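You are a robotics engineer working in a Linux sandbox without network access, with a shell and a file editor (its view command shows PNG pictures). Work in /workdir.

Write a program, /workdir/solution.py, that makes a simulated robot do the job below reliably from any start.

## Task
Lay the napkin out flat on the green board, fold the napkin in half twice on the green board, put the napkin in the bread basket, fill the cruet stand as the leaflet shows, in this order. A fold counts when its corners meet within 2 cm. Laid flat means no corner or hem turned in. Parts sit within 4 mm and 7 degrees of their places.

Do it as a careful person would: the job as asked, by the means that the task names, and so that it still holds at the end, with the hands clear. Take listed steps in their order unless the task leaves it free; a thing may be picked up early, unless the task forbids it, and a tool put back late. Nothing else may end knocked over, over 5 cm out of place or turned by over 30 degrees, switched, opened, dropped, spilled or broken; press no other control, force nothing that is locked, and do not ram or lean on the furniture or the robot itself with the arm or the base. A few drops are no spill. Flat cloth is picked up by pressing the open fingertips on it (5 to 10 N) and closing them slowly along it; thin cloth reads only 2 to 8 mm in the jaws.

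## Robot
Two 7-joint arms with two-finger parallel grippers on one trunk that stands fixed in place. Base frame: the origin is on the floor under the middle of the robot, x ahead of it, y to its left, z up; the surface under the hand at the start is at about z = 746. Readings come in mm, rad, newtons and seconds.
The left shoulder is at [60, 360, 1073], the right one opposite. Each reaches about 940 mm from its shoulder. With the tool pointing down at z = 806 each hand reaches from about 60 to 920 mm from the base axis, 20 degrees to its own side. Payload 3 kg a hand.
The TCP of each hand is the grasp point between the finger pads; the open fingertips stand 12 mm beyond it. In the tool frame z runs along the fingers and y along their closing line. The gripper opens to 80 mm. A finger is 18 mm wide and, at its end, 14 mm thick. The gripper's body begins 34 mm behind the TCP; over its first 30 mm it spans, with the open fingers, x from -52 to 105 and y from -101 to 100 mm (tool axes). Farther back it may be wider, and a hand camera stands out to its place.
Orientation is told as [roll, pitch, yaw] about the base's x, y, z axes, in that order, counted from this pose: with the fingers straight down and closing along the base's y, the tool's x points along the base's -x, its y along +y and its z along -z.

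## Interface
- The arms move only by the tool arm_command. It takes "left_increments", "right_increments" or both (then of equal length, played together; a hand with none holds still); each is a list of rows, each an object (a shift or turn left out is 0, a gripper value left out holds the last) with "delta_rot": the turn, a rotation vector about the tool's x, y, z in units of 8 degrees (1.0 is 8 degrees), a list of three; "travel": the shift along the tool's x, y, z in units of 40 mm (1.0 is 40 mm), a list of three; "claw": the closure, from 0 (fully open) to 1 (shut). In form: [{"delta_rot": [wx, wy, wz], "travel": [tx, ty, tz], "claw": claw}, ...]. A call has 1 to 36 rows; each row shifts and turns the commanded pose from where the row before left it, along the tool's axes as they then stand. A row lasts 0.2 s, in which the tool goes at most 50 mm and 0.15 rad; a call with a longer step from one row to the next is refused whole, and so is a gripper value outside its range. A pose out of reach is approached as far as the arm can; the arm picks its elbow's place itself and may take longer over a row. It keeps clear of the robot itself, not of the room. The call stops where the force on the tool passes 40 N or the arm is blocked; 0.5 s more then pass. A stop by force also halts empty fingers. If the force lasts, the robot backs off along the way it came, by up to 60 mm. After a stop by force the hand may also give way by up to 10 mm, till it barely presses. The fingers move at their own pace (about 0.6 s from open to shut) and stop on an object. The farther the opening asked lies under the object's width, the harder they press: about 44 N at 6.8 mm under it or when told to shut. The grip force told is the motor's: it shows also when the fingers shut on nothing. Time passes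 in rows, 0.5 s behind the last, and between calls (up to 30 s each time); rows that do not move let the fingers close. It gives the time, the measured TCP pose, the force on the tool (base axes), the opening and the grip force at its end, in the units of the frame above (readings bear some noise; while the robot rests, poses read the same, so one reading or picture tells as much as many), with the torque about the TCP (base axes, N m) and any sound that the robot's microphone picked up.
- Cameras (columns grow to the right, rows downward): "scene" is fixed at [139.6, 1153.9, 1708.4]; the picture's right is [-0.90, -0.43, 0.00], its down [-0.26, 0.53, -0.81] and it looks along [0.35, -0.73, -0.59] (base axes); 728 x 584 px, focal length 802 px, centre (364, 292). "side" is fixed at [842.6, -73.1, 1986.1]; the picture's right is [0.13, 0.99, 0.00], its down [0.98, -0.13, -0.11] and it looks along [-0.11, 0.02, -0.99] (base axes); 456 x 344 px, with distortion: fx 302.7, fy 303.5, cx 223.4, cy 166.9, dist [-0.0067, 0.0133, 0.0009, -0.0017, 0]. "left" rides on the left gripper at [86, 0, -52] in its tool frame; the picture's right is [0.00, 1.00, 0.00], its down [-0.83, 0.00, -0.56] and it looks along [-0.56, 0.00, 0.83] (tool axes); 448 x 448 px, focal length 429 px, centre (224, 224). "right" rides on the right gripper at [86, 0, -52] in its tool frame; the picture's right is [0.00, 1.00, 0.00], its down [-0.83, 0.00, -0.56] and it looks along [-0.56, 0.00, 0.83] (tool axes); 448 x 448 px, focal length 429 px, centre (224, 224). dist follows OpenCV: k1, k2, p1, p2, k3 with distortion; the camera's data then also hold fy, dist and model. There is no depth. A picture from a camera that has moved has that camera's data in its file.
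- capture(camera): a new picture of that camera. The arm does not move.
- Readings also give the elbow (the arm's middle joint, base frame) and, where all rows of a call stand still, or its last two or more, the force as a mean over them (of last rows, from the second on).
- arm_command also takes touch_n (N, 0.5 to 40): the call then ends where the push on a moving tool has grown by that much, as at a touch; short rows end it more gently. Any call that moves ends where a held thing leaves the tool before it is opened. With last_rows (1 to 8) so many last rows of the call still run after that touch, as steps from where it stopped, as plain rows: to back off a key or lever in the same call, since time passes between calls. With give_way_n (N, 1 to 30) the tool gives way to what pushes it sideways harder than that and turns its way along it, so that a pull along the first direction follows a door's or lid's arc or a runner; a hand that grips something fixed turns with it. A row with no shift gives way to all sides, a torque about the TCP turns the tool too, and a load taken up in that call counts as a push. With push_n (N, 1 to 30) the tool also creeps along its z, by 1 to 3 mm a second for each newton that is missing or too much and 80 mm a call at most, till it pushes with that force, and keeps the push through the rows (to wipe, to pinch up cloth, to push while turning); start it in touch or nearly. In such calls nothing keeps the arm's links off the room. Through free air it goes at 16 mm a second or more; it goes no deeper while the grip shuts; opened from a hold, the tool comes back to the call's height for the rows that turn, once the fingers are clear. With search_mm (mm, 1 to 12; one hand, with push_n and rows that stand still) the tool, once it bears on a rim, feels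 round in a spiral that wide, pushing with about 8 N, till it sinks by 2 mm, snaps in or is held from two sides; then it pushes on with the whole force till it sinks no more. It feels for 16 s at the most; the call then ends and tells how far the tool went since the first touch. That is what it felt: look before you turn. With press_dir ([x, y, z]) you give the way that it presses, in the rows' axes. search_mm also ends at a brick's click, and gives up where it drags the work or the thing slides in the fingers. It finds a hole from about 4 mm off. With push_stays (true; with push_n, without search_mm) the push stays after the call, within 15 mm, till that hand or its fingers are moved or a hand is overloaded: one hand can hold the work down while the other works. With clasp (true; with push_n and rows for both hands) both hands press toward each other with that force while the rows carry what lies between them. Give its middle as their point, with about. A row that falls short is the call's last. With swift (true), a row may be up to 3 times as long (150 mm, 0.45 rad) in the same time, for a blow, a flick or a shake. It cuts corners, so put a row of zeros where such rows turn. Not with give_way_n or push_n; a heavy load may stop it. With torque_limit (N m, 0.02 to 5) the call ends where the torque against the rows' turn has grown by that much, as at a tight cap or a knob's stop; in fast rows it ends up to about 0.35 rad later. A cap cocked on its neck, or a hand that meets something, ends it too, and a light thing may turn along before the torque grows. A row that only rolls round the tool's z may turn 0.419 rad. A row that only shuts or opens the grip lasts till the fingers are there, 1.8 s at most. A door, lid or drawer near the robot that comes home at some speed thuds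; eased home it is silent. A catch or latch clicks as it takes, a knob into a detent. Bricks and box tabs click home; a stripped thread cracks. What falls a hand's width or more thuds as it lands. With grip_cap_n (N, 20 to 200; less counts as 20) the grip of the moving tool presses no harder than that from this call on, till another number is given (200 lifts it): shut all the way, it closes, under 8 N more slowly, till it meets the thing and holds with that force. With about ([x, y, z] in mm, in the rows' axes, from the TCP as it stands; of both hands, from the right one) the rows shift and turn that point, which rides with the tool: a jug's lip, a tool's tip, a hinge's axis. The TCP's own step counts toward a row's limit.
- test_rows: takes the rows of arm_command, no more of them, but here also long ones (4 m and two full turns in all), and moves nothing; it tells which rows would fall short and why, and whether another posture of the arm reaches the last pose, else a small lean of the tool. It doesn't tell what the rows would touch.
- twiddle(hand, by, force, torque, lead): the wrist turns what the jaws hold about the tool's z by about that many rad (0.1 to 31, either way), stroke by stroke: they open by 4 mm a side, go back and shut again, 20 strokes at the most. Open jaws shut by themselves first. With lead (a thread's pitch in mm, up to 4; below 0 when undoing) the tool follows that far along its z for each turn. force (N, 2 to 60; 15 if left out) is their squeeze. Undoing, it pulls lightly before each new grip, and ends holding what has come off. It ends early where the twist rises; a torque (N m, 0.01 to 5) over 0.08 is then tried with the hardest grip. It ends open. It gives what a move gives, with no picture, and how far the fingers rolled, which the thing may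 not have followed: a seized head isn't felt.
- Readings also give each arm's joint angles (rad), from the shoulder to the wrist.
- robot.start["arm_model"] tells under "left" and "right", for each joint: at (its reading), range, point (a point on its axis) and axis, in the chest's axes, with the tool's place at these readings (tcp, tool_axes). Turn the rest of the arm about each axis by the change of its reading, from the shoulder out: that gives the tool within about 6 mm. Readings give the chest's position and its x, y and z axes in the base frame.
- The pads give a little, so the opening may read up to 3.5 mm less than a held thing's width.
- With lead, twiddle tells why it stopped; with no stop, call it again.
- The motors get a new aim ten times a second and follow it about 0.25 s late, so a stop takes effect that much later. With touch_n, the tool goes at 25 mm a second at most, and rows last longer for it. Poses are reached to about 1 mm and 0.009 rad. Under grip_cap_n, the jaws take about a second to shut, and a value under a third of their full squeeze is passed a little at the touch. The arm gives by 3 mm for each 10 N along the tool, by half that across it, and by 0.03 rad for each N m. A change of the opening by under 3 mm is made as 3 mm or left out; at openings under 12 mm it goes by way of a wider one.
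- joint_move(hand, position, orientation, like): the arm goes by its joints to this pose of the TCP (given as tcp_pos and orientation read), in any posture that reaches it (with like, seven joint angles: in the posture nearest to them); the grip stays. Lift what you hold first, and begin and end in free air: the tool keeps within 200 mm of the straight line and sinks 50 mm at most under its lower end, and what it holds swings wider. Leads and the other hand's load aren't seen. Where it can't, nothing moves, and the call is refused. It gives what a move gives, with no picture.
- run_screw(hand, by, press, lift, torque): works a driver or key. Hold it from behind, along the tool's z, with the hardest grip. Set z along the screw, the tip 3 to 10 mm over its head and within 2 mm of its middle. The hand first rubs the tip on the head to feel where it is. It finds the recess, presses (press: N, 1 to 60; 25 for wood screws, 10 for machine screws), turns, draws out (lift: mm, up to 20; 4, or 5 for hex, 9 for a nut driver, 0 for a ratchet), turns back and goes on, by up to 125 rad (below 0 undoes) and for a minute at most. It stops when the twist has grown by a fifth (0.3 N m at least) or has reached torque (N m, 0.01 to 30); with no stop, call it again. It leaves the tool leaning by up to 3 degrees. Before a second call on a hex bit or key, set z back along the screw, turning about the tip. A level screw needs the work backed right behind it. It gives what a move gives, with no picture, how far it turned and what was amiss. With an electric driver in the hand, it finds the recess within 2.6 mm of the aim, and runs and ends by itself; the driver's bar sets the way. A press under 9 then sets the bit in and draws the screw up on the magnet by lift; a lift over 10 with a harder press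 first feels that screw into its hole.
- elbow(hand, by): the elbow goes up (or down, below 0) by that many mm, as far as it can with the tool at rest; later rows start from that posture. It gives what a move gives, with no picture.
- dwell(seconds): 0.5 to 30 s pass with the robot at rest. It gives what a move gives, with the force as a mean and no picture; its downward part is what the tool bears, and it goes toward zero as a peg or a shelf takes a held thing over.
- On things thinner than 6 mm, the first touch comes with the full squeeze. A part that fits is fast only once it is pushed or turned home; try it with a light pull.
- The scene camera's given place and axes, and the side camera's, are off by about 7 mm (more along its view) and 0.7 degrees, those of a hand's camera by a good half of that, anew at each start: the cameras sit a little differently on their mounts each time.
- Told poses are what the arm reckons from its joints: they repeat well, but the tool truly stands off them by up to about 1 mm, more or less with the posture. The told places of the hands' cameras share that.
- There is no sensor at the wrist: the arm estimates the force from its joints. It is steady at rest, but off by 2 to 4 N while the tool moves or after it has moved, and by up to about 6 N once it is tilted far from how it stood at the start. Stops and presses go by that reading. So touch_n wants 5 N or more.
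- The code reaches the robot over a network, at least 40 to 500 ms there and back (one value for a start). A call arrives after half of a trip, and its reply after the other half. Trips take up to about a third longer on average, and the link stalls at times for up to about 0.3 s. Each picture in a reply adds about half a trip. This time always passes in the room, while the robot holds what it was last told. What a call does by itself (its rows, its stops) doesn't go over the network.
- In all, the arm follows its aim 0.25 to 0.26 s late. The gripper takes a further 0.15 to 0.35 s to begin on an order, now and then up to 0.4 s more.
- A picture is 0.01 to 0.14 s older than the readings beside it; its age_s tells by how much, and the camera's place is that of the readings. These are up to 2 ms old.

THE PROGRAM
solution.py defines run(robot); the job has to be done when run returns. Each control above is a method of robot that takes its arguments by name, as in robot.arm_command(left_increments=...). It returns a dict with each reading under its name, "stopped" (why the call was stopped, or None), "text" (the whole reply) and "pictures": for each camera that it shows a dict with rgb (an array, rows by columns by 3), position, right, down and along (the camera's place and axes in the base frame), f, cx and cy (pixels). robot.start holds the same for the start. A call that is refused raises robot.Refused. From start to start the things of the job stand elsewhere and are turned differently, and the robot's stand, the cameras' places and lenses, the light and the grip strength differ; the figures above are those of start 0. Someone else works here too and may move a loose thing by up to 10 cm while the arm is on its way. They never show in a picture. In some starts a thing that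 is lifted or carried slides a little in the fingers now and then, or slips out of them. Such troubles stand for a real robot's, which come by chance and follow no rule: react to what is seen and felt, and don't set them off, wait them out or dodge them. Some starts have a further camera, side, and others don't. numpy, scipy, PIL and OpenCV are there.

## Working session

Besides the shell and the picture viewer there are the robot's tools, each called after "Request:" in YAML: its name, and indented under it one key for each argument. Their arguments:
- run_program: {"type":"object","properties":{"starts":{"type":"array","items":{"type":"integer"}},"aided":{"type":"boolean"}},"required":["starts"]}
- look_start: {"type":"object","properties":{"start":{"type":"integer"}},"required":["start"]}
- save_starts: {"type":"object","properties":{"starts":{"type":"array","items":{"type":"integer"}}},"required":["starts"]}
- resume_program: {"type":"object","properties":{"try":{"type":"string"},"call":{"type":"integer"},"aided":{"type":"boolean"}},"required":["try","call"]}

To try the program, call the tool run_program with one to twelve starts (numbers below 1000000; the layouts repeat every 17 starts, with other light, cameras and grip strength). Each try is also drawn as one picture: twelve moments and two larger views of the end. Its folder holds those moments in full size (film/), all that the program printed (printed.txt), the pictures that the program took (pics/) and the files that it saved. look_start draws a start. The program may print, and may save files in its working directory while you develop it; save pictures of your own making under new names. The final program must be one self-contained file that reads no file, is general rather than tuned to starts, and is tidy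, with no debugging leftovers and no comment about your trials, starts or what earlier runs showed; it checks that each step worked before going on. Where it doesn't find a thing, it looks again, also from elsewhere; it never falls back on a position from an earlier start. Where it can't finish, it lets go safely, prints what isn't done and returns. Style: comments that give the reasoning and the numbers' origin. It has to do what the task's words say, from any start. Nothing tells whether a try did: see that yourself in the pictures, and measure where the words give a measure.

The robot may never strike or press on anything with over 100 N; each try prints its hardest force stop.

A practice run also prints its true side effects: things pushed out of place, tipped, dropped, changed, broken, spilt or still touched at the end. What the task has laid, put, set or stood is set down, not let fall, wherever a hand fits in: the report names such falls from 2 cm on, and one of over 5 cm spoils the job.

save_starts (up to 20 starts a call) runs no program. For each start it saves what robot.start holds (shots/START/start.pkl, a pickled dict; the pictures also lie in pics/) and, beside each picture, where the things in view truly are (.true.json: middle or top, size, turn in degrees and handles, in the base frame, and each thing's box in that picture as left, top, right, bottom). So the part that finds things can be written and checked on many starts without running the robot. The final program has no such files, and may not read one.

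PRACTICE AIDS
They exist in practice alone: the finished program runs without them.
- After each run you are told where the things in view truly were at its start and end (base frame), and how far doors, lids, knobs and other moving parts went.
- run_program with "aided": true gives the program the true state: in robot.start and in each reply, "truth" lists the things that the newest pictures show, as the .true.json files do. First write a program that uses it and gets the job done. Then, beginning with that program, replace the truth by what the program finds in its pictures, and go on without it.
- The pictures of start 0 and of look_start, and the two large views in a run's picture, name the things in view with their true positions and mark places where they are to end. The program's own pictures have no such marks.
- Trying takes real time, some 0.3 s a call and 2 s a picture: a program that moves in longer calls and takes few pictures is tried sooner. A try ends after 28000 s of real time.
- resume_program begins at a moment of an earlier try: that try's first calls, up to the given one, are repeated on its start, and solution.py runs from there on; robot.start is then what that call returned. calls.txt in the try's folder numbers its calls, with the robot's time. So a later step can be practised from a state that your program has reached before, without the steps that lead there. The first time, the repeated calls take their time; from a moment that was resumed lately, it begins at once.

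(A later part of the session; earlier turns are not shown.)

```bash
cd /workdir; cat src/d_room.py src/e_survey.py
```

```text
# ----------------------------------------------------------------------------- obstacles and paths

BOARD_Z = 746.0             # the top of the board, as the task gives it
TABLE_Z = BOARD_Z - 6       # the board is 6 mm thick
REST = {"left": pose((360, 500), 1090), "right": pose((360, -500), 1090)}
ELBOW_UP = [0.0, 0.0, 0.0, 2.1, 0.0, 1.06, 0.0]     # joint angles of an arm that lies in one upright plane


def rotation(degrees):
    return np.column_stack([heading(degrees), heading(degrees + 90)])


def outside(*excess):
    """Signed distance from a solid, given by how far each of its bounds is passed."""
    return np.sqrt(sum(np.maximum(e, 0) ** 2 for e in excess)) + np.minimum(np.maximum.reduce(excess), 0)


class Block:
    """An upright box that stands on the table."""

    def __init__(self, centre, yaw, half, top):
        self.centre, self.yaw, self.half, self.top = np.array(centre, float), yaw, np.array(half, float), top

    def local(self, points):
        return (np.asarray(points, float)[..., :2] - self.centre) @ rotation(self.yaw)

    def world(self, local):
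        return self.centre + np.asarray(local, float) @ rotation(self.yaw).T

    def covers(self, xy, margin=0.0):
        return np.all(np.abs(self.local(xy)) < self.half + margin, -1)

    def corners(self):
        return self.world(self.half * [[1, 1], [-1, 1], [-1, -1], [1, -1]])

    def distance(self, points):
        beyond = np.abs(self.local(points)) - self.half
        return outside(beyond[..., 0], beyond[..., 1], points[..., 2] - self.top)


class Basket(Block):
    """An open box with walls 15 mm thick."""

    def distance(self, points):
        beyond = (np.abs(self.local(points)) - self.half).max(-1)
        return outside(beyond, -15 - beyond, points[..., 2] - self.top)


class Post:
    """An upright cylinder that stands on the table."""

    def __init__(self, centre, radius, top):
        self.centre, self.radius, self.top = np.array(centre, float), radius, top

    def distance(self, points):
        return outside(np.linalg.norm(points[..., :2] - self.centre, axis=-1) - self.radius, points[..., 2] - self.top)


class Leaflet:
    """The leaflet, 265 mm high, leans back by 27 degrees from its foot. It stands behind the board's left half."""

    def __init__(self, board, gap=0.0, turn=0.0):
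        self.foot = Block(board.world((board.half[0] + gap, 310)), board.yaw + turn, (0, 0), TABLE_Z)

    def distance(self, points):
        ahead, aside = np.moveaxis(self.foot.local(points), -1, 0)
        face = (points[..., 2] - TABLE_Z) * math.sin(0.45) - ahead * math.cos(0.45)
        return outside(face, -350 - aside, points[..., 2] - (TABLE_Z + 270))


class Planner(Arms):
    """Arms that find their way round what stands on the table, and round each other."""

    def __init__(self, robot):
        super().__init__(robot)
        self.obstacles = []
        self.load = np.zeros((0, 3))    # outline of what is carried, in the tool's axes
        self.held = {}                  # the hands that hold the cloth, with their pinches

    def clearance(self, poses, opening, obstacles=None):
        """The least gap between the hand and the room, for each pose. Fingertips may touch the table."""
        points = hand_points(poses, np.vstack([BODY, self.load, finger_points(opening)]))
        gap = points[..., :len(BODY) + len(self.load), 2].min(-1) - BOARD_Z
        for obstacle in self.obstacles if obstacles is None else obstacles:
            gap = np.minimum(gap, obstacle.distance(points).min(-1))
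        return gap

    def passable(self, paths, opening, start=None):
        tracks = {}
        for hand in HANDS:
            path = np.vstack([(start or self.aim)[hand], *paths.get(hand, [])])
            tracks[hand] = blend(path, np.linspace(0, len(path) - 1, 43))
            if hand in paths:
                gap = self.clearance(tracks[hand], max(opening or 0, self.width(hand)))
                reach = reach_left(hand, tracks[hand])
                if gap.min() < min(15, gap[0] - 1, gap[-1] - 1) or reach.min() < min(5, reach[0] - 1, reach[-1] - 1):
                    return False
        gap = [gap_between_arms(*pair) for pair in zip(tracks["left"][::3], tracks["right"][::3])]
        return min(gap) >= min(20, gap[0] - 1, max(gap[-1] - 1, 0))

    def route(self, goals, opening):
        """The lowest clear way to the goals: straight, in a bow round the shoulder, or up, across and down."""
        ways = [{hand: [goal] for hand, goal in goals.items()}]
        for near in (0.5, 0.8, 0.2):
            ways.append({h: [self.aim[h] + (goal - self.aim[h]) * near + [130, 0, 0, 0, 0, 0], goal] for h, goal in goals.items()})
        # The high ways are drawn in toward the rest if the reach is short.
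        for pull, height in itertools.product((0.0, 0.12, 0.3), (850, 920, 990, 1060, 1130)):
            ways.append({})
            for hand, goal in goals.items():
                ends = [raised(p, max(0.0, height - p[2])) for p in (self.aim[hand], goal)]
                for end in ends:
                    end[:2] += pull * (REST[hand][:2] - end[:2])
                ways[-1][hand] = ends + [goal]
        return next((way for way in ways if self.passable(way, opening)), None)

    def lift_elbow(self, hand):
        """The elbow wanders aside as the tool turns, into the other arm's way. Joints 2 and 3 tell how far."""
        joints = self.now[hand + "_joint angles"]
        if abs(math.sin(joints[1]) * math.sin(joints[2])) > 0.17:
            self.now = self.robot.elbow(hand=hand, by=300)

    def wound_up(self, hand):
        """Passing the upright, the upper arm may wind round by half a turn and come near the ends of its joints."""
        empty = hand not in self.held and not len(self.load)
        return empty and abs(self.now[hand + "_joint angles"][2]) > 1.3

    def unwind(self, hand):
        """A move by the joints strays from its line, so it is made only high above everything."""
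        for goal in (self.aim[hand], REST[hand]):
            if self.wound_up(hand) and goal[2] > 1080 and (way := self.route({hand: goal}, None)):
                self.move(way)
                if self.at(hand)[2] > 1060:
                    with contextlib.suppress(self.robot.Refused):
                        angles = Rotation.from_matrix(axes(goal) @ TOOL_DOWN).as_euler("xyz")
                        self.now = self.robot.joint_move(hand=hand, position=goal[:3].tolist(), orientation=angles.tolist(), like=ELBOW_UP)
                        self.aim[hand] = goal.copy()
                    debug("unwind", hand, goal, self.now[hand + "_joint angles"], self.at(hand) - goal)

    def go(self, goals, opening=None, step=45.0):
        """Travel through free air. An empty hand that is in the way goes to its rest first."""
        for _ in range(2):
            for hand in goals:
                self.unwind(hand)
            way = self.route(goals, opening)
            for hand in sorted(set(HANDS) - set(self.held), key=lambda h: (h in goals, h)):
                if way is None and (aside := self.route({hand: REST[hand]}, None)) and not self.move(aside, step):
                    way = self.route(goals, opening)
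            stopped = "no clear way" if way is None else self.move(way, step, opening)
            if not any(map(self.wound_up, goals)):
                break
        for hand in goals:
            self.lift_elbow(hand)
        return stopped


# ----------------------------------------------------------------------------- board, table and cameras

BOARD_HALF = np.array([205.0, 210.0])       # the board measures 410 by 420 mm
BASKET_Z = TABLE_Z + 5                      # the floor of the bread basket


def enclosing_block(xy, top):
    """The smallest rectangle round some points, with its first axis the one nearer to the base's x."""
    centre, _, angle = cv2.minAreaRect(np.asarray(xy, np.float32))
    block = Block(centre, wrap(angle, 90), (0, 0), top)
    block.half = np.abs(block.local(xy)).max(0)
    return block


def find_basket(view):
    """The bread basket, 245 mm square and 40 mm high, is much browner than the table. None if it is not in full view."""
    plan = Plan(view, view.locate(view.centre, TABLE_Z), 300, TABLE_Z + 38)
    smooth = cv2.blur(plan.rgb, (3, 3))
    logs = np.log(np.maximum(smooth, 0) + 12)
    brown = logs[..., 0] - logs[..., 2]
    table = np.percentile(brown[plan.seen & ~is_green(smooth)], 35)
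    mask = (brown > table + 0.25) & (pinkness(smooth) < 0.1) & plan.seen
    mask = largest(opened(ndimage.binary_fill_holes(closed(opened(mask, 2), 3)), 8))
    if mask.sum() < 200 ** 2:
        return None
    box = enclosing_block(plan.xy[mask], TABLE_Z + 42)
    return Basket(box.centre, box.yaw, box.half, box.top) if np.abs(box.half - 122).max() < 12 else None


def board_in(views, around, half):
    """The rectangle round the largest green patch that the views show together, or None."""
    plans = [Plan(view, around, half, BOARD_Z) for view in views]
    green = np.any([is_green(cv2.blur(plan.rgb, (5, 5))) & plan.seen for plan in plans], 0)
    green = largest(opened(closed(green, 3), 28))
    return enclosing_block(plans[0].xy[green], BOARD_Z) if green.sum() > 150 ** 2 else None


def board_edges(view, board):
    """Pixels where the green ends, searched across the four sides of the expected board."""
    offsets = np.arange(-16, 16.1, 0.5)
    found = []
    for axis, sign in itertools.product((0, 1), (1, -1)):
        local = np.zeros((60, len(offsets), 2))
        local[..., 1 - axis] = np.linspace(-0.94, 0.94, 60)[:, None] * board.half[1 - axis]
        local[..., axis] = sign * (board.half[axis] + offsets)
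        points = on_level(board.world(local), BOARD_Z)
        colours = view.colours(points)
        for line, colour, shown in zip(points, colours, view.shows(points).all(1)):
            green = ndimage.uniform_filter1d(colour[:, 1] - colour[:, 0], 3)
            inside, beyond = np.median(green[:10]), np.median(green[-10:])
            if shown and is_green(colour[:10].mean(0)) and -0.02 < redness(colour[-10:].mean(0)) < 0.2:
                last = np.nonzero(green > (inside + beyond) / 2)[0][-1]
                if last < len(green) - 1:
                    part = (green[last] - (inside + beyond) / 2) / (green[last] - green[last + 1])
                    found.append((*view.project(line[last] + part * (line[last + 1] - line[last])), axis, sign))
    return np.reshape(found, (-1, 4))


def calibrate(views, board):
    """Fit the board and both cameras' mounts to the board's edges, seen by each hand from several sides."""
    def unpack(x):
        return {"left": x[:6], "right": x[6:12]}, Block(x[12:14], x[14], x[15:17], BOARD_Z)

    def beyond(x):
        mounts, block = unpack(x)
        parts = []
        for (hand, view), points in zip(views, edges):
            view.correct(mounts[hand])
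            axis, sign = points[:, 2].astype(int), points[:, 3]
            # The outline is the board's rounded top edge, or its foot where the camera sees that side.
            parts.append(np.minimum(*[sign * block.local(view.locate(points[:, :2], z))[np.arange(len(axis)), axis]
                                      for z in (BOARD_Z - 1, TABLE_Z + 1)]) - block.half[axis])
        return np.concatenate(parts)

    def misfit(x):
        # The mounts are off by some 3 mm (more along the view) and 0.3 degrees. The 50 or so points of an edge
        # share the arm's error of about 0.7 mm, so together they count as one measurement. The board's size
        # tells how far away the cameras are, unless it is plainly another board.
        size = x[15:17] - BOARD_HALF
        return np.r_[x[:12] / np.tile([3, 3, 7, 0.3, 0.3, 0.3], 2), weights * beyond(x) / 0.7 / math.sqrt(50),
                     size / 0.5 * (np.abs(board.half - BOARD_HALF).max() < 8)]

    x = np.r_[np.zeros(12), board.centre, board.yaw, board.half]
    for spread in (10, 3, 2):
        edges = [board_edges(view, unpack(x)[1]) for _, view in views]
        weights = 1 / (1 + (beyond(x) / spread) ** 2)
        x = optimize.least_squares(misfit, x, x_scale="jac").x
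    errors = np.abs(beyond(x))
    if len(errors) < 400 or np.median(errors) > 1.5:
        raise GiveUp("the board's edges do not fit a rectangle")
    return unpack(x)


class Worker(Planner):
    """The arms with their cameras, and what they have found out about the table."""

    def __init__(self, robot):
        super().__init__(robot)
        self.mounts = {hand: np.zeros(6) for hand in HANDS}
        self.board = self.basket = None
        self.table_edge = -BOARD_HALF[0] - 40      # along the board's first axis

    def surface(self, xy):
        if self.basket and self.basket.covers(xy):
            return BASKET_Z
        return BOARD_Z if self.board.covers(xy) else TABLE_Z

    def picture(self, hand):
        """The hand camera's view, without what the other arm covers."""
        view = View(self.robot.capture(camera=hand)["pictures"][hand], self.mounts[hand], self.width(hand))
        other = other_hand(hand)
        body, wrist = hand_points(self.at(other), BODY), wrist_centres(other, self.at(other))
        ball = box_points((-60, 60), (-60, 60), (-60, 60), 120)
        for solid in (body[BODY[:, 2] > -125], np.vstack([body[BODY[:, 2] <= -125], wrist + ball]),
                      np.vstack([wrist + ball, self.now[other + "_elbow"] + ball])):
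            view.hide(solid)
        return view

    def look(self, hand, target, distance, yaw, slant=0.0):
        """A picture of a point, from as near to the wished side as the arm gets. Empty hands only."""
        wishes = sorted(itertools.product((0, 20, -20, 45, -45, 90, -90), (0, 8, 16, 24, -8, -16), (1, 0.9, 1.15)),
                        key=lambda w: abs(w[0]) / 3 + abs(w[1]) + 100 * abs(w[2] - 1))
        poses = np.array([camera_pose(target, distance * far, yaw + turn, slant + more) for turn, more, far in wishes])
        poses = poses[reach_left(hand, poses) > 15]
        for p in poses[self.clearance(poses, 80) > 20][:4]:
            if not self.go({hand: p}, 80) or self.clearance(self.at(hand), 80) > 20 > norm(self.at(hand)[:3] - p[:3]) / 3:
                return self.picture(hand)
        raise GiveUp(f"the {hand} hand finds no place to look from")

    def overview(self):
        """The whole board from straight above; yaw 180 holds the camera out beyond the hand."""
        self.go({"left": REST["left"]})
        return self.look("right", on_level(self.board.world((-15, 0)), BOARD_Z), 500, 180)

    def find_board(self):
        """Roughly from the first pictures, then from above, searching the table if need be."""
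        self.obstacles = [Block((700, 0), 0, (450, 900), 900)]
        views = [View(picture, opening=80 if name in HANDS else None) for name, picture in self.robot.start["pictures"].items()]
        guess = board_in(views, (600, 0), 550)
        self.go({"left": REST["left"]})
        for spot in ([guess.centre] if guess else []) + [(600, 0), (600, 300), (600, -300)]:
            for _ in range(3):
                guess = board_in([self.look("right", on_level(spot, BOARD_Z) - [15, 0, 0], 520, 180)], spot, 400)
                if guess is None:
                    break
                if norm(guess.centre - spot) < 25:
                    return guess
                spot = guess.centre
        raise GiveUp("no green board is to be seen")

    def survey(self):
        self.board = self.find_board()
        self.keep_to_board()
        views = []
        for hand, side in (("right", 1), ("left", -1)):
            for local, distance, yaw, slant in (((-15, 0), 500, 180, 0), ((0, 0), 480, 100, 15), ((0, 0), 520, 15, 25),
                                                ((-165, -165), 240, 45, 15), ((-165, -165), 240, 150, 0)):
                with contextlib.suppress(GiveUp):
                    views.append((hand, self.look(hand, on_level(self.board.world(local), BOARD_Z), distance, yaw * side, slant)))
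            self.go({hand: REST[hand]})
        self.mounts, self.board = calibrate(views, self.board)
        self.keep_to_board()

    def keep_to_board(self):
        """Until they are found, bottles (140 mm) may stand anywhere left of the board, and low things right of it."""
        board = self.board
        self.obstacles = [Block(board.world((0, board.half[1] + 400)), board.yaw, (600, 400), TABLE_Z + 145), Leaflet(board),
                          self.basket or Block(board.world((0, -board.half[1] - 400)), board.yaw, (600, 400), TABLE_Z + 70)]

    def locate_basket(self):
        spots = [self.basket.centre] if self.basket else []
        for spot in [*spots, *self.board.world([(250, -360), (150, -360), (250, -260), (250, -450), (0, -360), (100, 0)])]:
            with contextlib.suppress(GiveUp):
                if basket := find_basket(self.look("right", on_level(spot, TABLE_Z + 20), 500, 170)):
                    debug("basket", basket.centre, basket.yaw, basket.half)
                    self.basket = basket
                    return self.keep_to_board()
        raise GiveUp("the bread basket is not to be seen")

    def feel_table_edge(self):
        """Touch the table's front with the shut fingers; the outer one stands 14 mm before the TCP."""
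        def spot(u, z):
            return pose(self.board.world((u, -60)), z, self.board.yaw + 90)
        for start in (self.table_edge - 34, self.table_edge - 70):
            if self.go({"right": spot(start, TABLE_Z + 50)}, 0) or self.move({"right": spot(start, TABLE_Z + 2)}, 5, touch_n=8):
                self.move({"right": spot(start, TABLE_Z + 50)}, 15)
                continue
            touched = self.move({"right": spot(-self.board.half[0] - 20, TABLE_Z + 2)}, 3, touch_n=6)
            edge = self.board.local(self.at("right"))[0] + 14
            debug("edge", edge, self.force("right"), touched)
            self.move({"right": [spot(edge - 24, TABLE_Z + 2), spot(edge - 24, TABLE_Z + 60)]}, 15)
            if touched:
                self.table_edge = edge
                return
        raise GiveUp("the table's front edge is not to be felt")
```

```bash
cd /workdir; cat src/f_napkin.py src/g_handle.py
```

```text
# ----------------------------------------------------------------------------- seeing the napkin

SIDE = 334.0            # the napkin is a square of 22 checks ...
CHECK = 14.7
HEM_STRIPE = 5.0        # ... and a narrow stripe along each hem: red on one hem, white on the opposite one
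TRUE_CORNER = 0.6       # corners of the napkin score 0.65 to 0.9, the ends of folds mostly under 0.55


class Corner:
    """A tip of the cloth's outline with the two hems that leave it.

    `score` tells how much it looks like one of the napkin's own corners, `red` how many of its hems end in red."""

    def __init__(self, tip, hems, score=0.0, red=None):
        self.tip, self.hems, self.score, self.red = tip, hems, score, red
        self.inward = unit(hems[0] + hems[1])

    def neighbour_of(self, other):
        return self.red is not None and other.red is not None and abs(self.red - other.red) == 1


class Napkin:
    """The cloth as one picture from above shows it."""

    def __init__(self, view, board):
        self.plan = plan = Plan(view, view.locate(view.centre, BOARD_Z), 360, BOARD_Z + 1)
        self.pink = cv2.GaussianBlur(pinkness(plan.rgb), (0, 0), 0.8)
        on_board = board.covers(plan.xy, -4)
        # Left of the board stand red bottles. White checks are closed over where they look like the table.
        allowed = plan.seen & (board.local(plan.xy)[..., 1] < board.half[1] + 5)
        coloured = opened((self.pink > 0.14) & allowed, 1)
        plain = on_board & (self.pink > -0.25) & allowed
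        cloth = opened(np.where(on_board, closed(plain, 2), closed(coloured | plain, 11)), 3)
        labels, count = ndimage.label(cloth)
        reds = np.bincount(labels[cloth & (self.pink > 0.5)], minlength=count + 1)
        self.mask = ndimage.binary_fill_holes(labels == np.argmax(reds)) & (reds.max() > 300)
        self.area = float(self.mask.sum())
        self.in_view = ndimage.distance_transform_edt(plan.seen)
        self.cut = plan.xy[self.mask & (self.in_view < 4)]      # where the view ends before the cloth does
        if self.area:
            contour = max(cv2.findContours(self.mask.astype(np.uint8), cv2.RETR_EXTERNAL, cv2.CHAIN_APPROX_NONE)[0], key=len)
            self.outline = contour[:, 0] + plan.origin
            self.box = enclosing_block(self.outline, BOARD_Z)

    def tips(self):
        """The places where the outline turns sharply outward."""
        line = self.outline
        arms = [np.roll(line, k, 0) - line for k in (24, -24)]
        turn = np.degrees(np.arctan2(arms[0][:, 0] * arms[1][:, 1] - arms[0][:, 1] * arms[1][:, 0], (arms[0] * arms[1]).sum(1))) % 360
        turn = ndimage.gaussian_filter1d(turn, 2, mode="wrap")
        sharp = (turn == ndimage.minimum_filter1d(turn, 31, mode="wrap")) & (turn < 150)
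        sharp &= self.plan.at(self.in_view, line) > 16
        return [Corner(line[i], (unit(arms[0][i]), unit(arms[1][i]))) for i in np.nonzero(sharp)[0]]

    def quad(self):
        """Where lines fitted to the outline's four sides meet: far left, near left, near right and far right."""
        local, lines = self.box.local(self.outline) / self.box.half, []
        for axis, sign in ((1, 1), (0, -1), (1, -1), (0, 1)):
            side = self.outline[(sign * local[:, axis] > 0.6) & (np.abs(local[:, 1 - axis]) < 0.75)]
            if len(side) < 40:
                return self.box.corners()
            dx, dy, x, y = cv2.fitLine(side.astype(np.float32), cv2.DIST_HUBER, 0, 0.01, 0.01).ravel()
            lines.append((-dy, dx, y * dx - x * dy))
        lines = np.array(lines, float)
        return np.array([np.linalg.lstsq(lines[[i - 1, i], :2], lines[[i - 1, i], 2], rcond=None)[0] for i in range(4)])

    def quad_tips(self):
        """For a napkin that lies almost open: the outline's points nearest to the quad's corners."""
        ends = self.quad
        tips = [self.outline[np.argmin(np.linalg.norm(self.outline - end, axis=1))] for end in ends]
        return [Corner(tips[i], (unit(ends[i - 1] - ends[i]), unit(ends[i - 3] - ends[i]))) for i in range(4)]

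    def fit_corner(self, near):
        """Lay the checks of a corner, and the bare ground beside it, over a tip in all likely ways."""
        ticks = np.arange(-9.0, 48, 2.4)
        along = np.stack(np.meshgrid(ticks, ticks), -1).reshape(-1, 2)
        along = along[along.sum(1) < 72]
        inside = (along > 0).all(1)
        kinds = list(itertools.product((True, False), repeat=2))
        # Each hem's stripes run beside it, so they change along the other hem.
        odd = np.floor((along[:, ::-1] - HEM_STRIPE) / CHECK) % 2 == 1
        patterns = np.array([np.choose((odd == kind).sum(1), (0.05, 0.25, 1.0)) * inside for kind in kinds])
        patterns -= patterns.mean(1, keepdims=True)
        patterns /= np.linalg.norm(patterns, axis=1, keepdims=True)
        red, sides = np.clip(self.pink, 0, 0.9), np.where(inside, 0.5 / inside.sum(), -0.5 / (~inside).sum())
        tip, angles = near.tip, bearing(near.inward) + np.array([-45, 45])
        for shift, turn in ((3.0, 9.0), (1.5, 4.0), (0.7, 2.0)):
            tips = tip + shift * np.array(list(itertools.product(range(-4, 5), repeat=2)))
            pairs = angles + turn * np.array(list(itertools.product(range(-2, 3), repeat=2)))
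            hems = np.array([[heading(a), heading(b)] for a, b in pairs])
            pixels = np.clip((tips[:, None, None] + along @ hems - self.plan.origin).round().astype(int), 0, len(red) - 1)
            values = red[pixels[..., 1], pixels[..., 0]]
            values -= values.mean(-1, keepdims=True)
            match = values @ patterns.T / (np.linalg.norm(values, axis=-1, keepdims=True) + 0.1)
            outline = 2 * self.mask[pixels[..., 1], pixels[..., 0]] @ sides
            square = 1 - ((pairs[:, 1] - pairs[:, 0] - 90) / 60) ** 2
            scores = match * (np.maximum(outline, 0) * square)[..., None]
            i, j, k = np.unravel_index(np.argmax(scores), scores.shape)
            tip, angles = tips[i], pairs[j]
        if scores[i, j, k] < TRUE_CORNER or self.gap_to_outline(tip) > 9:
            return Corner(near.tip, near.hems, min(scores[i, j, k], TRUE_CORNER - 0.02))
        return Corner(tip, tuple(hems[j]), scores[i, j, k], sum(kinds[k]))

    def gap_to_outline(self, points):
        return np.linalg.norm(np.asarray(points)[..., None, :] - self.outline, axis=-1).min(-1)

    def sides(self):
        """The lengths of the quad's left, near, right and far side."""
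        return np.linalg.norm(self.quad - np.roll(self.quad, -1, 0), axis=1)

    def dents(self):
        """How far the outline stays from each of the quad's corners, and from its sides at the worst place."""
        along = np.linspace(self.quad, np.roll(self.quad, 1, 0), 12)[2:-2]
        return self.gap_to_outline(self.quad), self.gap_to_outline(along).max()

    def lies_open(self):
        """No hem is turned in, which would shorten two sides by at least a check."""
        return self.area > 0.94 * SIDE ** 2 and self.sides().min() > SIDE - 11 and self.dents()[1] < 12

    def hem_joins(self, a, b):
        """Whether the outline runs straight from one corner to the other, for about the length of a hem."""
        return (0.75 * SIDE < norm(a.tip - b.tip) < 1.05 * SIDE and
                self.gap_to_outline(np.linspace(a.tip, b.tip, 12)).max() < 28)

    def corners(self):
        found = []
        tips = self.quad_tips() if self.area > 0.75 * SIDE ** 2 and len(self.cut) < 200 else self.tips()
        for corner in sorted(map(self.fit_corner, tips), key=lambda c: -c.score):
            if all(norm(corner.tip - other.tip) > 15 for other in found):
                found.append(corner)
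        return found


# ----------------------------------------------------------------------------- handling the napkin

PINCH_OPENING = 46.0    # a shorter span of flat cloth does not buckle: the fingers just slide over it
PINCH_OVERLAP = 15.0    # the outer fingertip (14 mm thick) stands wholly on the cloth
FINGERTIP = 13.5        # the TCP's height when the fingertips rest on one layer


def backed(p, distance):
    """The pose drawn back along its own fingers."""
    return p - np.r_[axes(p)[:, 2] * distance, 0, 0, 0]


def reaching(hand, p):
    """The pose, leaning as far as it takes to bring the wrist neither too far from the shoulder nor too near."""
    p = p.copy()
    while -999 < reach_left(hand, p) < 15 and norm(p[4:]) < 60:
        away = p[:2] - SHOULDER[hand][:2]
        p[4:] += 3 * unit(away) * (1 if norm(away) > 450 else -1)
    return p


def by_tip(xy, z, yaw, lean, way, opening):
    """The pose that has the end of one finger's pad at a point, with the other finger toward `way`."""
    p = pose((0, 0), 0, yaw, lean)
    _, across, along = axes(p).T
    p[:3] = np.r_[xy, z] + across * np.sign(across[:2] @ way) * opening / 2 - along * 12
    return p


class Pinch:
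    """Where and how a hand takes a corner: `inward` points from the outer finger to the inner one."""

    def __init__(self, corner, p, inward, opening, cost):
        self.corner, self.pose, self.inward, self.opening, self.cost = corner, p, inward, opening, cost

    def lifted(self):
        """The pose once the jaws have shut toward the inner finger and the corner is off the table."""
        return self.pose + np.r_[self.inward * self.opening / 2, 25, 0, 0, 0]

    def yaw_for(self, diagonal, turn=0.0):
        """The yaw that points the corner's diagonal along a bearing, once the cloth as a whole has turned."""
        return self.pose[3] + turn + wrap(diagonal - bearing(self.corner.inward) - turn)


class Cloth:
    """Seeing the napkin, taking it, letting it go, smoothing it and sliding it."""

    def __init__(self, worker):
        self.worker, self.board = worker, worker.board
        self.missed = []                                # the poses of the pinches that have just failed
        self.place = self.board.world((-80, -350))      # where to look for the napkin first

    def see(self):
        """The napkin from above, by a free hand. It is searched for if it is not where it was left."""
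        worker = self.worker
        hand = "left" if "right" in worker.held else "right"
        if not worker.held:
            worker.go({"left": REST["left"]})
        for spot in [self.place, *self.board.world([(0, 0), (-80, -350), (200, -360), (-200, -100), (200, 0)])]:
            napkin = None
            with contextlib.suppress(GiveUp):
                for _ in range(3):
                    # The fingers cover the picture's near corners, so the napkin is kept toward its far side.
                    napkin = Napkin(worker.look(hand, on_level(spot - (70, 0), BOARD_Z), 550, -180 * OUTWARD[hand]), self.board)
                    snap(napkin)
                    if napkin.area:
                        self.place = (napkin.outline.min(0) + napkin.outline.max(0)) / 2
                    if worker.held or not len(napkin.cut):
                        break
                    spot = self.place + 35 * unit(napkin.cut.mean(0) - self.place) * (norm(self.place - spot) < 45)
            if napkin and napkin.area:
                return napkin
            if worker.held:
                self.let_go(list(worker.held))
                return self.see()
        raise GiveUp("the napkin is not to be seen")

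    def feasible(self, hand, poses, opening):
        """Within reach, clear of the room, and not so far across that the forearm would bar the other arm."""
        good = (reach_left(hand, poses) > 10) & (poses[:, 1] * OUTWARD[hand] > -230)
        if good.any():
            good[good] = self.worker.clearance(poses[good], opening) > 6
        return good

    def uneven(self, xy, inward, opening):
        """The cost of a place where the two fingertips do not stand on one level."""
        tips = [xy + inward * (opening / 2 + reach) for reach in (0, 12)] + [xy - inward * (opening / 2 + 12)]
        if min(self.board.local(tip)[0] for tip in tips) < self.worker.table_edge + 3:
            return math.inf
        return 80 * (len({self.worker.surface(tip) for tip in tips}) > 1)

    def pinches(self, hand, corner):
        """All ways to pinch a corner, the best first: upright and along its diagonal. After a miss, open wider."""
        found, opening = [], PINCH_OPENING + 10 * any(norm(p[:2] - corner.tip) < 70 for p in self.missed)
        for slant, overlap in [(0, PINCH_OVERLAP / 2)] + [(slant, PINCH_OVERLAP) for slant in (0, 15, -15, 30, -30, 45, -45)]:
            inward = heading(bearing(corner.inward) + slant)
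            edge = corner.tip + heading(bearing(inward) - 90) * 20 * slant / 45
            xy = edge + inward * (overlap + opening / 2)
            cost = 0.5 * abs(slant) + 2 * (PINCH_OVERLAP - overlap) + self.uneven(xy, inward, opening)
            cost += sum(25 * (norm(p[:2] - xy) < 30) + 40 * (norm(p[:2] - xy) < 3) for p in self.missed)
            for half_turns, lean in itertools.product((-2, -1, 0, 1), (0, 8, -8, 16, -16, 24, -24, 32, -32)):
                yaw = wrap(bearing(inward) - 90, 180) + 180 * half_turns
                p = pose(xy, self.worker.surface(xy) + FINGERTIP + abs(lean) / 12, yaw, heading(yaw) * lean)
                found.append(Pinch(corner, p, inward, opening, cost + 1.5 * abs(lean)))
        good = self.feasible(hand, np.array([f.pose for f in found]), opening) & [f.cost < math.inf for f in found]
        return sorted(itertools.compress(found, good), key=lambda f: f.cost)

    def nearest_pose(self, hand, xy, z, yaw):
        """The cost and the pose at a point that comes nearest to upright with the wanted yaw."""
        leans = [(0, 0)] + [heading(a) * k for k in (11, 22, 33) for a in range(0, 360, 45)]
        for turns in ((0, 12, -12, 25, -25), (40, -40, 60, -60), (90, -90, 130, -130, 180, -180)):
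            found = [(0.5 * abs(turn) + norm(lean), pose(xy, z, yaw + turn, lean)) for turn in turns for lean in leans]
            good = self.feasible(hand, np.array([p for _, p in found]), PINCH_OPENING)
            if good.any():
                return min(itertools.compress(found, good), key=lambda f: f[0])
        return math.inf, None

    def press_on(self, poses, opening):
        """Set the fingertips on the cloth and let them settle evenly. A strong push would overshoot on its way in."""
        worker = self.worker
        stopped = (worker.go({h: backed(p, 60) for h, p in poses.items()}, opening) or
                   worker.move({h: backed(p, 3) for h, p in poses.items()}, 15) or
                   worker.grip(poses, [opening] * 9, push_n=6, give_way_n=1, grip_cap_n=20))
        if stopped:
            debug("press stopped", stopped[:70], poses)
            self.back_off(poses)
        return not stopped

    def back_off(self, hands):
        self.worker.move({h: backed(self.worker.aim[h], 55) for h in hands}, 20)

    def take(self, pinches, one_layer):
        """Close the pressed fingertips along the cloth. The tools follow, so that the inner fingers stay put."""
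        worker, rows = self.worker, {}
        if self.press_on({h: p.pose for h, p in pinches.items()}, max(p.opening for p in pinches.values())):
            for hand, pinch in pinches.items():
                follow = (axes(pinch.pose).T @ np.r_[pinch.inward, 0] * pinch.opening / 2 / 12 / 40).tolist()
                closing = [{"claw": 1 - w / 80, "travel": follow} for w in np.linspace(pinch.opening, 0, 13)[1:]]
                rows[hand] = [{}] * 2 + closing + [{"claw": 1.0}] * 2
            worker.send(rows, push_n=11)
            for hand in pinches:
                worker.resync(hand)
            worker.held.update(pinches)
            debug("take", max(p.opening for p in pinches.values()), 11, {h: (p.corner.tip, p.corner.score, p.pose, worker.width(h)) for h, p in pinches.items()})
            self.carry([{h: raised(worker.aim[h], 25) for h in pinches}], 12)
            if len(worker.held) == 2 and one_layer:
                # One layer reads up to 2.6 mm in the jaws.
                self.release([hand for hand in pinches if worker.width(hand) > 2.75])
        self.missed += [p.pose for hand, p in pinches.items() if hand not in worker.held]

    def play(self, stations, step=30.0, **options):
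        """Carry the cloth through a list of poses if that way is clear."""
        clear = self.worker.passable({h: [station[h] for station in stations] for h in stations[0]}, 0)
        if not clear:
            debug("play no clear way", stations)
        return clear and self.carry(stations, step, **options)

    def carry(self, stations, step, **options):
        """Move the holding hands through a list of poses. False if one was stopped or has lost the cloth."""
        worker = self.worker
        stopped = worker.move({h: [station[h] for station in stations] for h in stations[0]}, step, **options)
        lost = [hand for hand in worker.held if not 0.5 < worker.width(hand) < 25]
        for hand in lost:
            del worker.held[hand]
        if stopped or lost:
            debug("play", str(stopped)[:60], lost, {h: worker.at(h) for h in stations[0]})
        return not stopped and not lost

    def release(self, hands):
        """Set the fingertips down and open them so that the outer finger strokes the corner out again."""
        worker, rows, level = self.worker, {}, True
        if not hands:
            return
        worker.move({h: raised(worker.aim[h], BOARD_Z + FINGERTIP + 3 - worker.aim[h][2]) for h in hands}, 15)
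        for hand in hands:
            pinch, p = worker.held.pop(hand), worker.aim[hand]
            inward = rotation(p[3] - pinch.pose[3]) @ pinch.inward
            level &= self.uneven(p[:2] - inward * pinch.opening / 2, inward, pinch.opening) == 0
            follow = (axes(p).T @ np.r_[-inward, 0] * pinch.opening / 2 / 8 / 40).tolist()
            opening = [{"claw": 1 - w / 80, "travel": follow} for w in np.linspace(0, pinch.opening, 9)[1:]]
            rows[hand] = [{"claw": 1.0}] * 3 + opening + [{}] * 2
        # Across the board's edge a pressed fingertip would catch.
        worker.send(rows, **({"push_n": 4} if level else {}))
        for hand in hands:
            worker.resync(hand)
        self.back_off(hands)

    def let_go(self, hands):
        """Set the cloth down anyhow: straight below the hands if that is on the board, or else near its middle."""
        worker = self.worker
        if not hands:
            return
        below = all(self.board.covers(worker.aim[h][:2], -30) for h in hands)
        down = {h: reaching(h, pose(worker.aim[h][:2] if below else self.board.world((-60, OUTWARD[h] * 125 * (len(hands) - 1) - 50)),
                                    BOARD_Z + FINGERTIP + 12, worker.aim[h][3])) for h in hands}
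        if worker.route(down, PINCH_OPENING) is None:
            down = {h: raised(worker.aim[h], min(0.0, BOARD_Z + 50 - worker.aim[h][2])) for h in hands}
        worker.go(down, step=25)
        worker.grip(hands, [10, 20, 30, 40, 40])
        for hand in hands:
            del worker.held[hand]
        self.place = np.mean([worker.aim[h][:2] for h in hands], 0)
        worker.move({h: reaching(h, raised(worker.aim[h], 60)) for h in hands}, 20)

    def smooth(self, corner):
        """Turn a curled corner out. Tilted, the inner finger holds the cloth while the outer one opens over the flap."""
        worker, plans = self.worker, []
        for hand, half_turns, lean, slant in itertools.product(HANDS, (-1, 0, 1), (0, 10, -10, 20, -20), (0, 12, -12, 24, -24)):
            out = heading(bearing(-corner.inward) + slant)
            heel, yaw = corner.tip - out * 44, wrap(bearing(out) - 90, 180) + 180 * half_turns
            path = np.array([by_tip(heel, worker.surface(heel) + high + abs(lean) / 7, yaw, out * tilt + heading(yaw) * lean, out, opening + 28)
                             for high, tilt, opening in ((40, 14, 6), (6, 14, 6), (-0.5, 14, 6), (-0.5, 7, 22), (-0.5, 4, 28), (0, -3, 28))])
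            if self.uneven(heel + out * 28, -out, 28) == 0 and self.feasible(hand, path, 28).all():
                plans.append((2 * abs(lean) + abs(slant) + abs(yaw + 45 * OUTWARD[hand]) / 10 + 10 * (hand == "left"), hand, path))
        debug("smooth", corner.tip, len(plans), plans and min(plan[0] for plan in plans))
        if plans:
            _, hand, path = min(plans, key=lambda plan: plan[0])
            if not (worker.go({hand: path[0]}, 6) or worker.move({hand: path[1]}, 12) or
                    worker.move({hand: path[2:]}, 3.5, [6, 6, 22, 28, 28])):
                worker.wait(0.5)
            self.back_off([hand])

    def slide(self, spots, pivot, goal, turn):
        """Press on the cloth at a spot for each hand and drag it, so that `pivot` comes to `goal` and it turns round that."""
        worker, tracks = self.worker, {}
        if len(spots) == 2:
            # Two hands press with shut fingers and keep their cameras away from each other.
            line = wrap(bearing(spots["left"] - spots["right"]) - 90) + 90
            opening, yaws = 0, {"left": [line - 180], "right": [line]}
        else:
            opening, yaws = 80, {"right": [45 - turn / 2 + more for more in (0, 45, -45, 90, -90, 135)]}
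        middle = np.mean(list(spots.values()), 0)
        for hand, spot in spots.items():
            for yaw in yaws[hand]:
                # Where one hand is behind the other, both lean apart to make room for their wrists.
                track = np.array([pose(pivot + (goal - pivot) * part + rotation(turn * part) @ (spot - pivot), BOARD_Z + FINGERTIP + 1,
                                       yaw + turn * part, rotation(turn * part) @ unit(middle - spot) * (10, 0)) for part in np.linspace(0, 1, 10)])
                if hand not in tracks and self.feasible(hand, track, opening).all():
                    tracks[hand] = track
        debug("slide", pivot, goal, turn, list(tracks))
        if len(tracks) < len(spots) or not self.press_on({h: track[0] for h, track in tracks.items()}, opening):
            return False
        stopped = worker.move({h: track[1:] - track[0] + worker.aim[h] for h, track in tracks.items()}, 12, push_n=8)
        self.back_off(spots)
        self.place = goal + rotation(turn) @ (self.place - pivot)
        return not stopped
```

```bash
cd /workdir; cat src/h_spread.py
```

```text
# ----------------------------------------------------------------------------- laying the napkin flat

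GRIP_SPAN = SIDE - math.sqrt(2) * (PINCH_OPENING + PINCH_OVERLAP)   # between hands that hold the ends of a hem
ROUNDS = 14
CURLED, TURNED_IN = 11.0, 18.0      # how far a corner's outline stays back: up to 7 mm when flat, 22 mm standing upright


class Spreader(Cloth):
    """Hung from two neighbouring corners and dragged down over the board, the napkin lies flat.

    Hung from one point, its lowest tip is a corner. Hung from two opposite corners, it shows the others."""

    def trail(self, hand):
        """Let the cloth hang from one hand, draw it out across the board and keep hold of it."""
        worker, side, length = self.worker, OUTWARD[hand], math.sqrt(2) * SIDE - 25
        yaw = worker.held[hand].yaw_for(self.board.yaw - 90 * side, worker.aim[hand][3] - worker.held[hand].pose[3])
        ends = []
        for u, v in itertools.product((-100, -50, 0), (120,) if hand == "left" else (-380, -330)):
            cost, p = self.nearest_pose(hand, self.board.world((u, v)), BOARD_Z + 30, yaw)
            cramped = max(0.0, 430 - norm(self.board.world((u, v)) - SHOULDER[hand][:2]))
            ends.append((cost + cramped / 2 + u / 10 + v / 10, u, v, p))
        _, u, v, last = min(ends, key=lambda end: end[0])
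        if last is None:
            return self.let_go([hand])
        worker.go({other_hand(hand): REST[other_hand(hand)]})
        back = heading(self.board.yaw - 90 * side) * (1 if hand == "left" else (130 - v) / 520)
        stations = [reaching(hand, pose(self.place, BOARD_Z + length - 100, (worker.aim[hand][3] + last[3]) / 2))]
        back *= next((part for part in (1, 0.85, 0.7, 0.55) if
                      norm(reaching(hand, pose(last[:2] + back * 520 * part, BOARD_Z + length + 25, last[3]))[4:]) < 45), 0.4)
        stations += [reaching(hand, pose(last[:2] + back * far, BOARD_Z + high, last[3]))
                     for far, high in ((520, length + 25), (470, length - 25), (320, length - 120), (160, 160), (50, 50))]
        debug("trail", hand, last)
        if self.play([{hand: p} for p in stations + [last]]):
            self.place = last[:2] + unit(back) * 250
            worker.lift_elbow(hand)
        elif hand in worker.held:
            self.let_go([hand])

    def ends(self, pinches, places, span, cloth_side):
        """Cost and poses at the end of a drag that leaves the cloth beyond the hands (1) or before them (-1)."""
        turn = wrap(self.board.yaw + 90 - bearing(places["left"] - places["right"]))
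        cost, poses, cloth_side = 0.0, {}, 1 if span > SIDE else cloth_side
        for hand, pinch in pinches.items():
            side, grown_by = OUTWARD[hand], places.get(hand + " turned", 0.0)
            diagonal = self.board.yaw - side * (90 if span > SIDE else 90 - 45 * cloth_side)
            xy = self.board.world((-135 if cloth_side > 0 else 115, side * span / 2 - max(15, span / 2 - 105)))
            more, poses[hand] = self.nearest_pose(hand, xy, BOARD_Z + FINGERTIP + 5, pinch.yaw_for(diagonal, turn + grown_by))
            cost += more
        return cost if cost < math.inf and gap_between_arms(poses["left"], poses["right"]) > 5 else math.inf, poses

    def natural_side(self, pinches):
        """The side on which the cloth must lie if the corners are to stay face up, judged by those that still lie."""
        worker = self.worker
        left, right = (worker.aim[h][:2] if h in worker.held else pinches[h].corner.tip for h in HANDS)
        lies = np.mean([p.corner.inward for h, p in pinches.items() if h not in worker.held], 0)
        return 1 if lies @ heading(bearing(left - right) - 90) > -0.3 else -1

    def plan_pair(self, corners):
        """The cost and the best pinches for two corners, given by hand. A hand that holds one keeps it."""
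        worker = self.worker
        options = {h: [worker.held[h]] if h in worker.held else self.pinches(h, corners[h])[:10] for h in HANDS}
        places = {h: worker.aim[h][:2] if h in worker.held else corners[h].tip for h in HANDS}
        if abs(wrap(bearing(places["left"] - places["right"]) - 90)) > 115:
            return math.inf, None
        places.update({h + " turned": worker.aim[h][3] - worker.held[h].pose[3] for h in worker.held})
        plans = []
        for pair in sorted(itertools.product(options["left"], options["right"]), key=lambda pair: pair[0].cost + pair[1].cost):
            pinches = dict(zip(HANDS, pair))
            start = {h: worker.aim[h] if h in worker.held else p.lifted() for h, p in pinches.items()}
            if len(plans) < 8 and gap_between_arms(*start.values()) > 10:
                side = self.natural_side(pinches)
                cost, last = self.ends(pinches, places, max(GRIP_SPAN, norm(start["left"][:2] - start["right"][:2])), side)
                plans.append((cost + pair[0].cost + pair[1].cost, pinches, start, last))
        for cost, pinches, start, last in sorted(plans, key=lambda plan: plan[0]):
            if cost < math.inf and worker.passable({h: [s[h] for s in self.swing(start, last)] for h in HANDS}, 0, start):
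                return cost, pinches
        return math.inf, None

    def swing(self, start, last):
        """Stations that lift the cloth over the board, square to it, without drawing the hands apart."""
        span, line = norm(start["left"][:2] - start["right"][:2]), bearing(start["left"] - start["right"])
        slack = np.clip(span - GRIP_SPAN + 10, 0, 30)
        stations = []
        for part in np.linspace(0, 1, 7)[1:]:
            middle = (start["left"][:2] + start["right"][:2]) / 2 * (1 - part) + self.board.world((0, -30)) * part
            half = (span - slack * math.sqrt(part)) / 2 * heading(line + wrap(self.board.yaw + 90 - line) * part)
            stations.append({h: reaching(h, pose(middle + OUTWARD[h] * half, p[2] + (BOARD_Z + 330 - p[2]) * math.sqrt(part),
                                                 p[3] + (last[h][3] - p[3]) * part, p[4:] * (1 - part))) for h, p in start.items()})
        return stations

    def stretch(self):
        """Draw the hands apart till the cloth between them is taut. Returns their distance."""
        worker, across = self.worker, heading(self.board.yaw + 90)
        for tries in range(4):
            span = norm(worker.at("left")[:2] - worker.at("right")[:2])
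            pull = (worker.force("right") - worker.force("left"))[:2] @ across
            debug("span", span, pull, [worker.width(h) for h in HANDS])
            if len(worker.held) < 2 or span > 450 or tries and pull > 3.5:
                break
            self.play([{h: worker.aim[h] + np.r_[across * OUTWARD[h] * (460 - span) / 2, 0, 0, 0, 0] for h in HANDS}], 2.5, touch_n=5)
        return norm(worker.at("left")[:2] - worker.at("right")[:2])

    def spread(self, cloth_side):
        """Lift the cloth in both hands, feel how far apart they can go and drag it down. Returns that distance."""
        worker, board = self.worker, self.board
        across, ahead = heading(board.yaw + 90), heading(board.yaw)
        pinches = dict(worker.held)
        places = {h: worker.aim[h][:2] for h in HANDS}
        places.update({h + " turned": worker.aim[h][3] - pinches[h].pose[3] for h in HANDS})
        cost, last = self.ends(pinches, places, max(norm(places["left"] - places["right"]), GRIP_SPAN), cloth_side)
        if cost == math.inf or not self.play(self.swing(worker.aim, last)):
            return None
        self.place = board.world((0, -30))
        for hand in HANDS:
            worker.lift_elbow(hand)
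        span = self.stretch() - 10
        cost, last = self.ends(pinches, places, span, cloth_side)
        if len(worker.held) < 2 or cost == math.inf:
            return None
        cloth_side = 1 if span > SIDE else cloth_side
        stations = [{h: worker.aim[h] - np.r_[across * OUTWARD[h] * 5, 0, 0, 0, 0] for h in HANDS}]
        # The lower hem touches the board while the hands already move along it, so that it is drawn out and not tucked under.
        for u, high in ((185, 325), (160, 275), (70, 215), (-45, 60), (-100, 14)):
            stations.append({h: reaching(h, np.r_[p[:2] + ahead * (u * cloth_side - board.local(p)[0]), p[2] + high, p[3], p[4:] * (high < 20)])
                             for h, p in last.items()})
        debug("lay", cloth_side, last)
        if not self.play(stations + [last], 25):
            return None
        self.place = (last["left"][:2] + last["right"][:2]) / 2 + ahead * cloth_side * (90 if span > SIDE else 125)
        return span

    def choose(self, napkin, trailed):
        """What to take next: two corners that are likely to be neighbours, or else the best single one."""
        worker, corners = self.worker, napkin.corners
        if worker.held:
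            (holder, pinch), = worker.held.items()
            hand = other_hand(holder)

            def worth(corner):
                far = norm(corner.tip - worker.aim[holder][:2])
                fits = corner.neighbour_of(pinch.corner) if pinch.corner.red is not None else corner.red is not None
                return 500 * corner.score + 200 if (fits or not trailed) and 200 < far < SIDE else far
            for corner in sorted(corners, key=worth, reverse=True):
                _, pinches = self.plan_pair({hand: corner})
                if pinches:
                    return {hand: pinches[hand]}
            return None
        pairs = []
        for a, b in itertools.permutations(corners, 2):
            joined = napkin.hem_joins(a, b) and (max(a.score, b.score) > TRUE_CORNER or napkin.area > 0.75 * SIDE ** 2)
            if joined or a.neighbour_of(b) and norm(a.tip - b.tip) < 1.05 * SIDE:
                cost, pinches = self.plan_pair({"left": a, "right": b})
                pairs.append((cost - 250 * (a.score + b.score) - 40 * joined, pinches))
        cost, pinches = min(pairs, key=lambda pair: pair[0], default=(0, None))
        if pinches:
            return pinches
        singles = []
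        for corner, hand in itertools.product(corners, HANDS):
            for pinch in self.pinches(hand, corner)[:4]:
                yaw = pinch.yaw_for(-90 * OUTWARD[hand])
                cost = pinch.cost + abs(yaw + 45 * OUTWARD[hand]) / 5 - 300 * corner.score + 60 * (hand == "left")
                singles.append((cost, {hand: pinch}))
        return min(singles, key=lambda single: single[0], default=(0, None))[1]

    def open_further(self, napkin, trailed):
        """One more step toward flat. Returns whether the cloth now trails from one hand."""
        worker, before = self.worker, list(self.worker.held)
        pinches = self.choose(napkin, trailed) if len(self.missed) < 3 or not before else None
        if pinches:
            side = self.natural_side(pinches | worker.held) if len(pinches | worker.held) == 2 else 1
            self.take(pinches, one_layer=not trailed and len(self.missed) < 3)
            if len(worker.held) < 2 and (before or len(pinches) == 2 or not worker.held):
                return trailed and bool(worker.held)
        elif trailed or not before:
            self.missed = []
            self.let_go(before)
            return False
        self.missed = []
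        if len(worker.held) == 2:
            span = self.spread(side)
            if span:
                # Opposite corners leave a triangle: one hand keeps hold while the other goes for its tip.
                self.release(["right"] if span > SIDE else HANDS)
                for hand in worker.held:
                    worker.lift_elbow(hand)
                return False
            if len(worker.held) == 2:
                self.let_go(HANDS)
        for hand in list(worker.held):
            self.trail(hand)
        return bool(worker.held)

    def lay_flat(self):
        """Open the napkin, turn curled corners out and see that all of it lies on the board."""
        worker, board, trailed, smoothed = self.worker, self.board, False, 0
        for _ in range(ROUNDS):
            napkin = self.see()
            snap(napkin, napkin.corners)
            debug("t", worker.now["time"], "area", napkin.area / SIDE ** 2, list(worker.held), [(c.score, c.red) for c in napkin.corners[:4]],
                  (napkin.sides(), napkin.dents()) if napkin.area > 0.8 * SIDE ** 2 else "")
            if not worker.held and napkin.lies_open():
                dents, middle, goal = napkin.dents()[0], napkin.quad.mean(0), board.world((-10, -20))
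                if (not board.covers(napkin.quad, 2).all() or board.local(middle)[1] > 0) and norm(goal - middle) > 12:
                    self.slide({"right": middle + unit(goal - middle) * 70}, middle, goal, board.yaw - napkin.box.yaw)
                    continue
                if dents.max() > (CURLED, 14, math.inf)[smoothed]:
                    for corner in itertools.compress(napkin.quad_tips(), dents > CURLED):
                        self.smooth(corner)
                    smoothed += 1
                    continue
                if dents.max() < TURNED_IN and board.covers(napkin.quad, 8).all():
                    return napkin
            trailed, smoothed = self.open_further(napkin, trailed), 0
        self.let_go(list(worker.held))
        raise GiveUp("the napkin does not lie flat")
```

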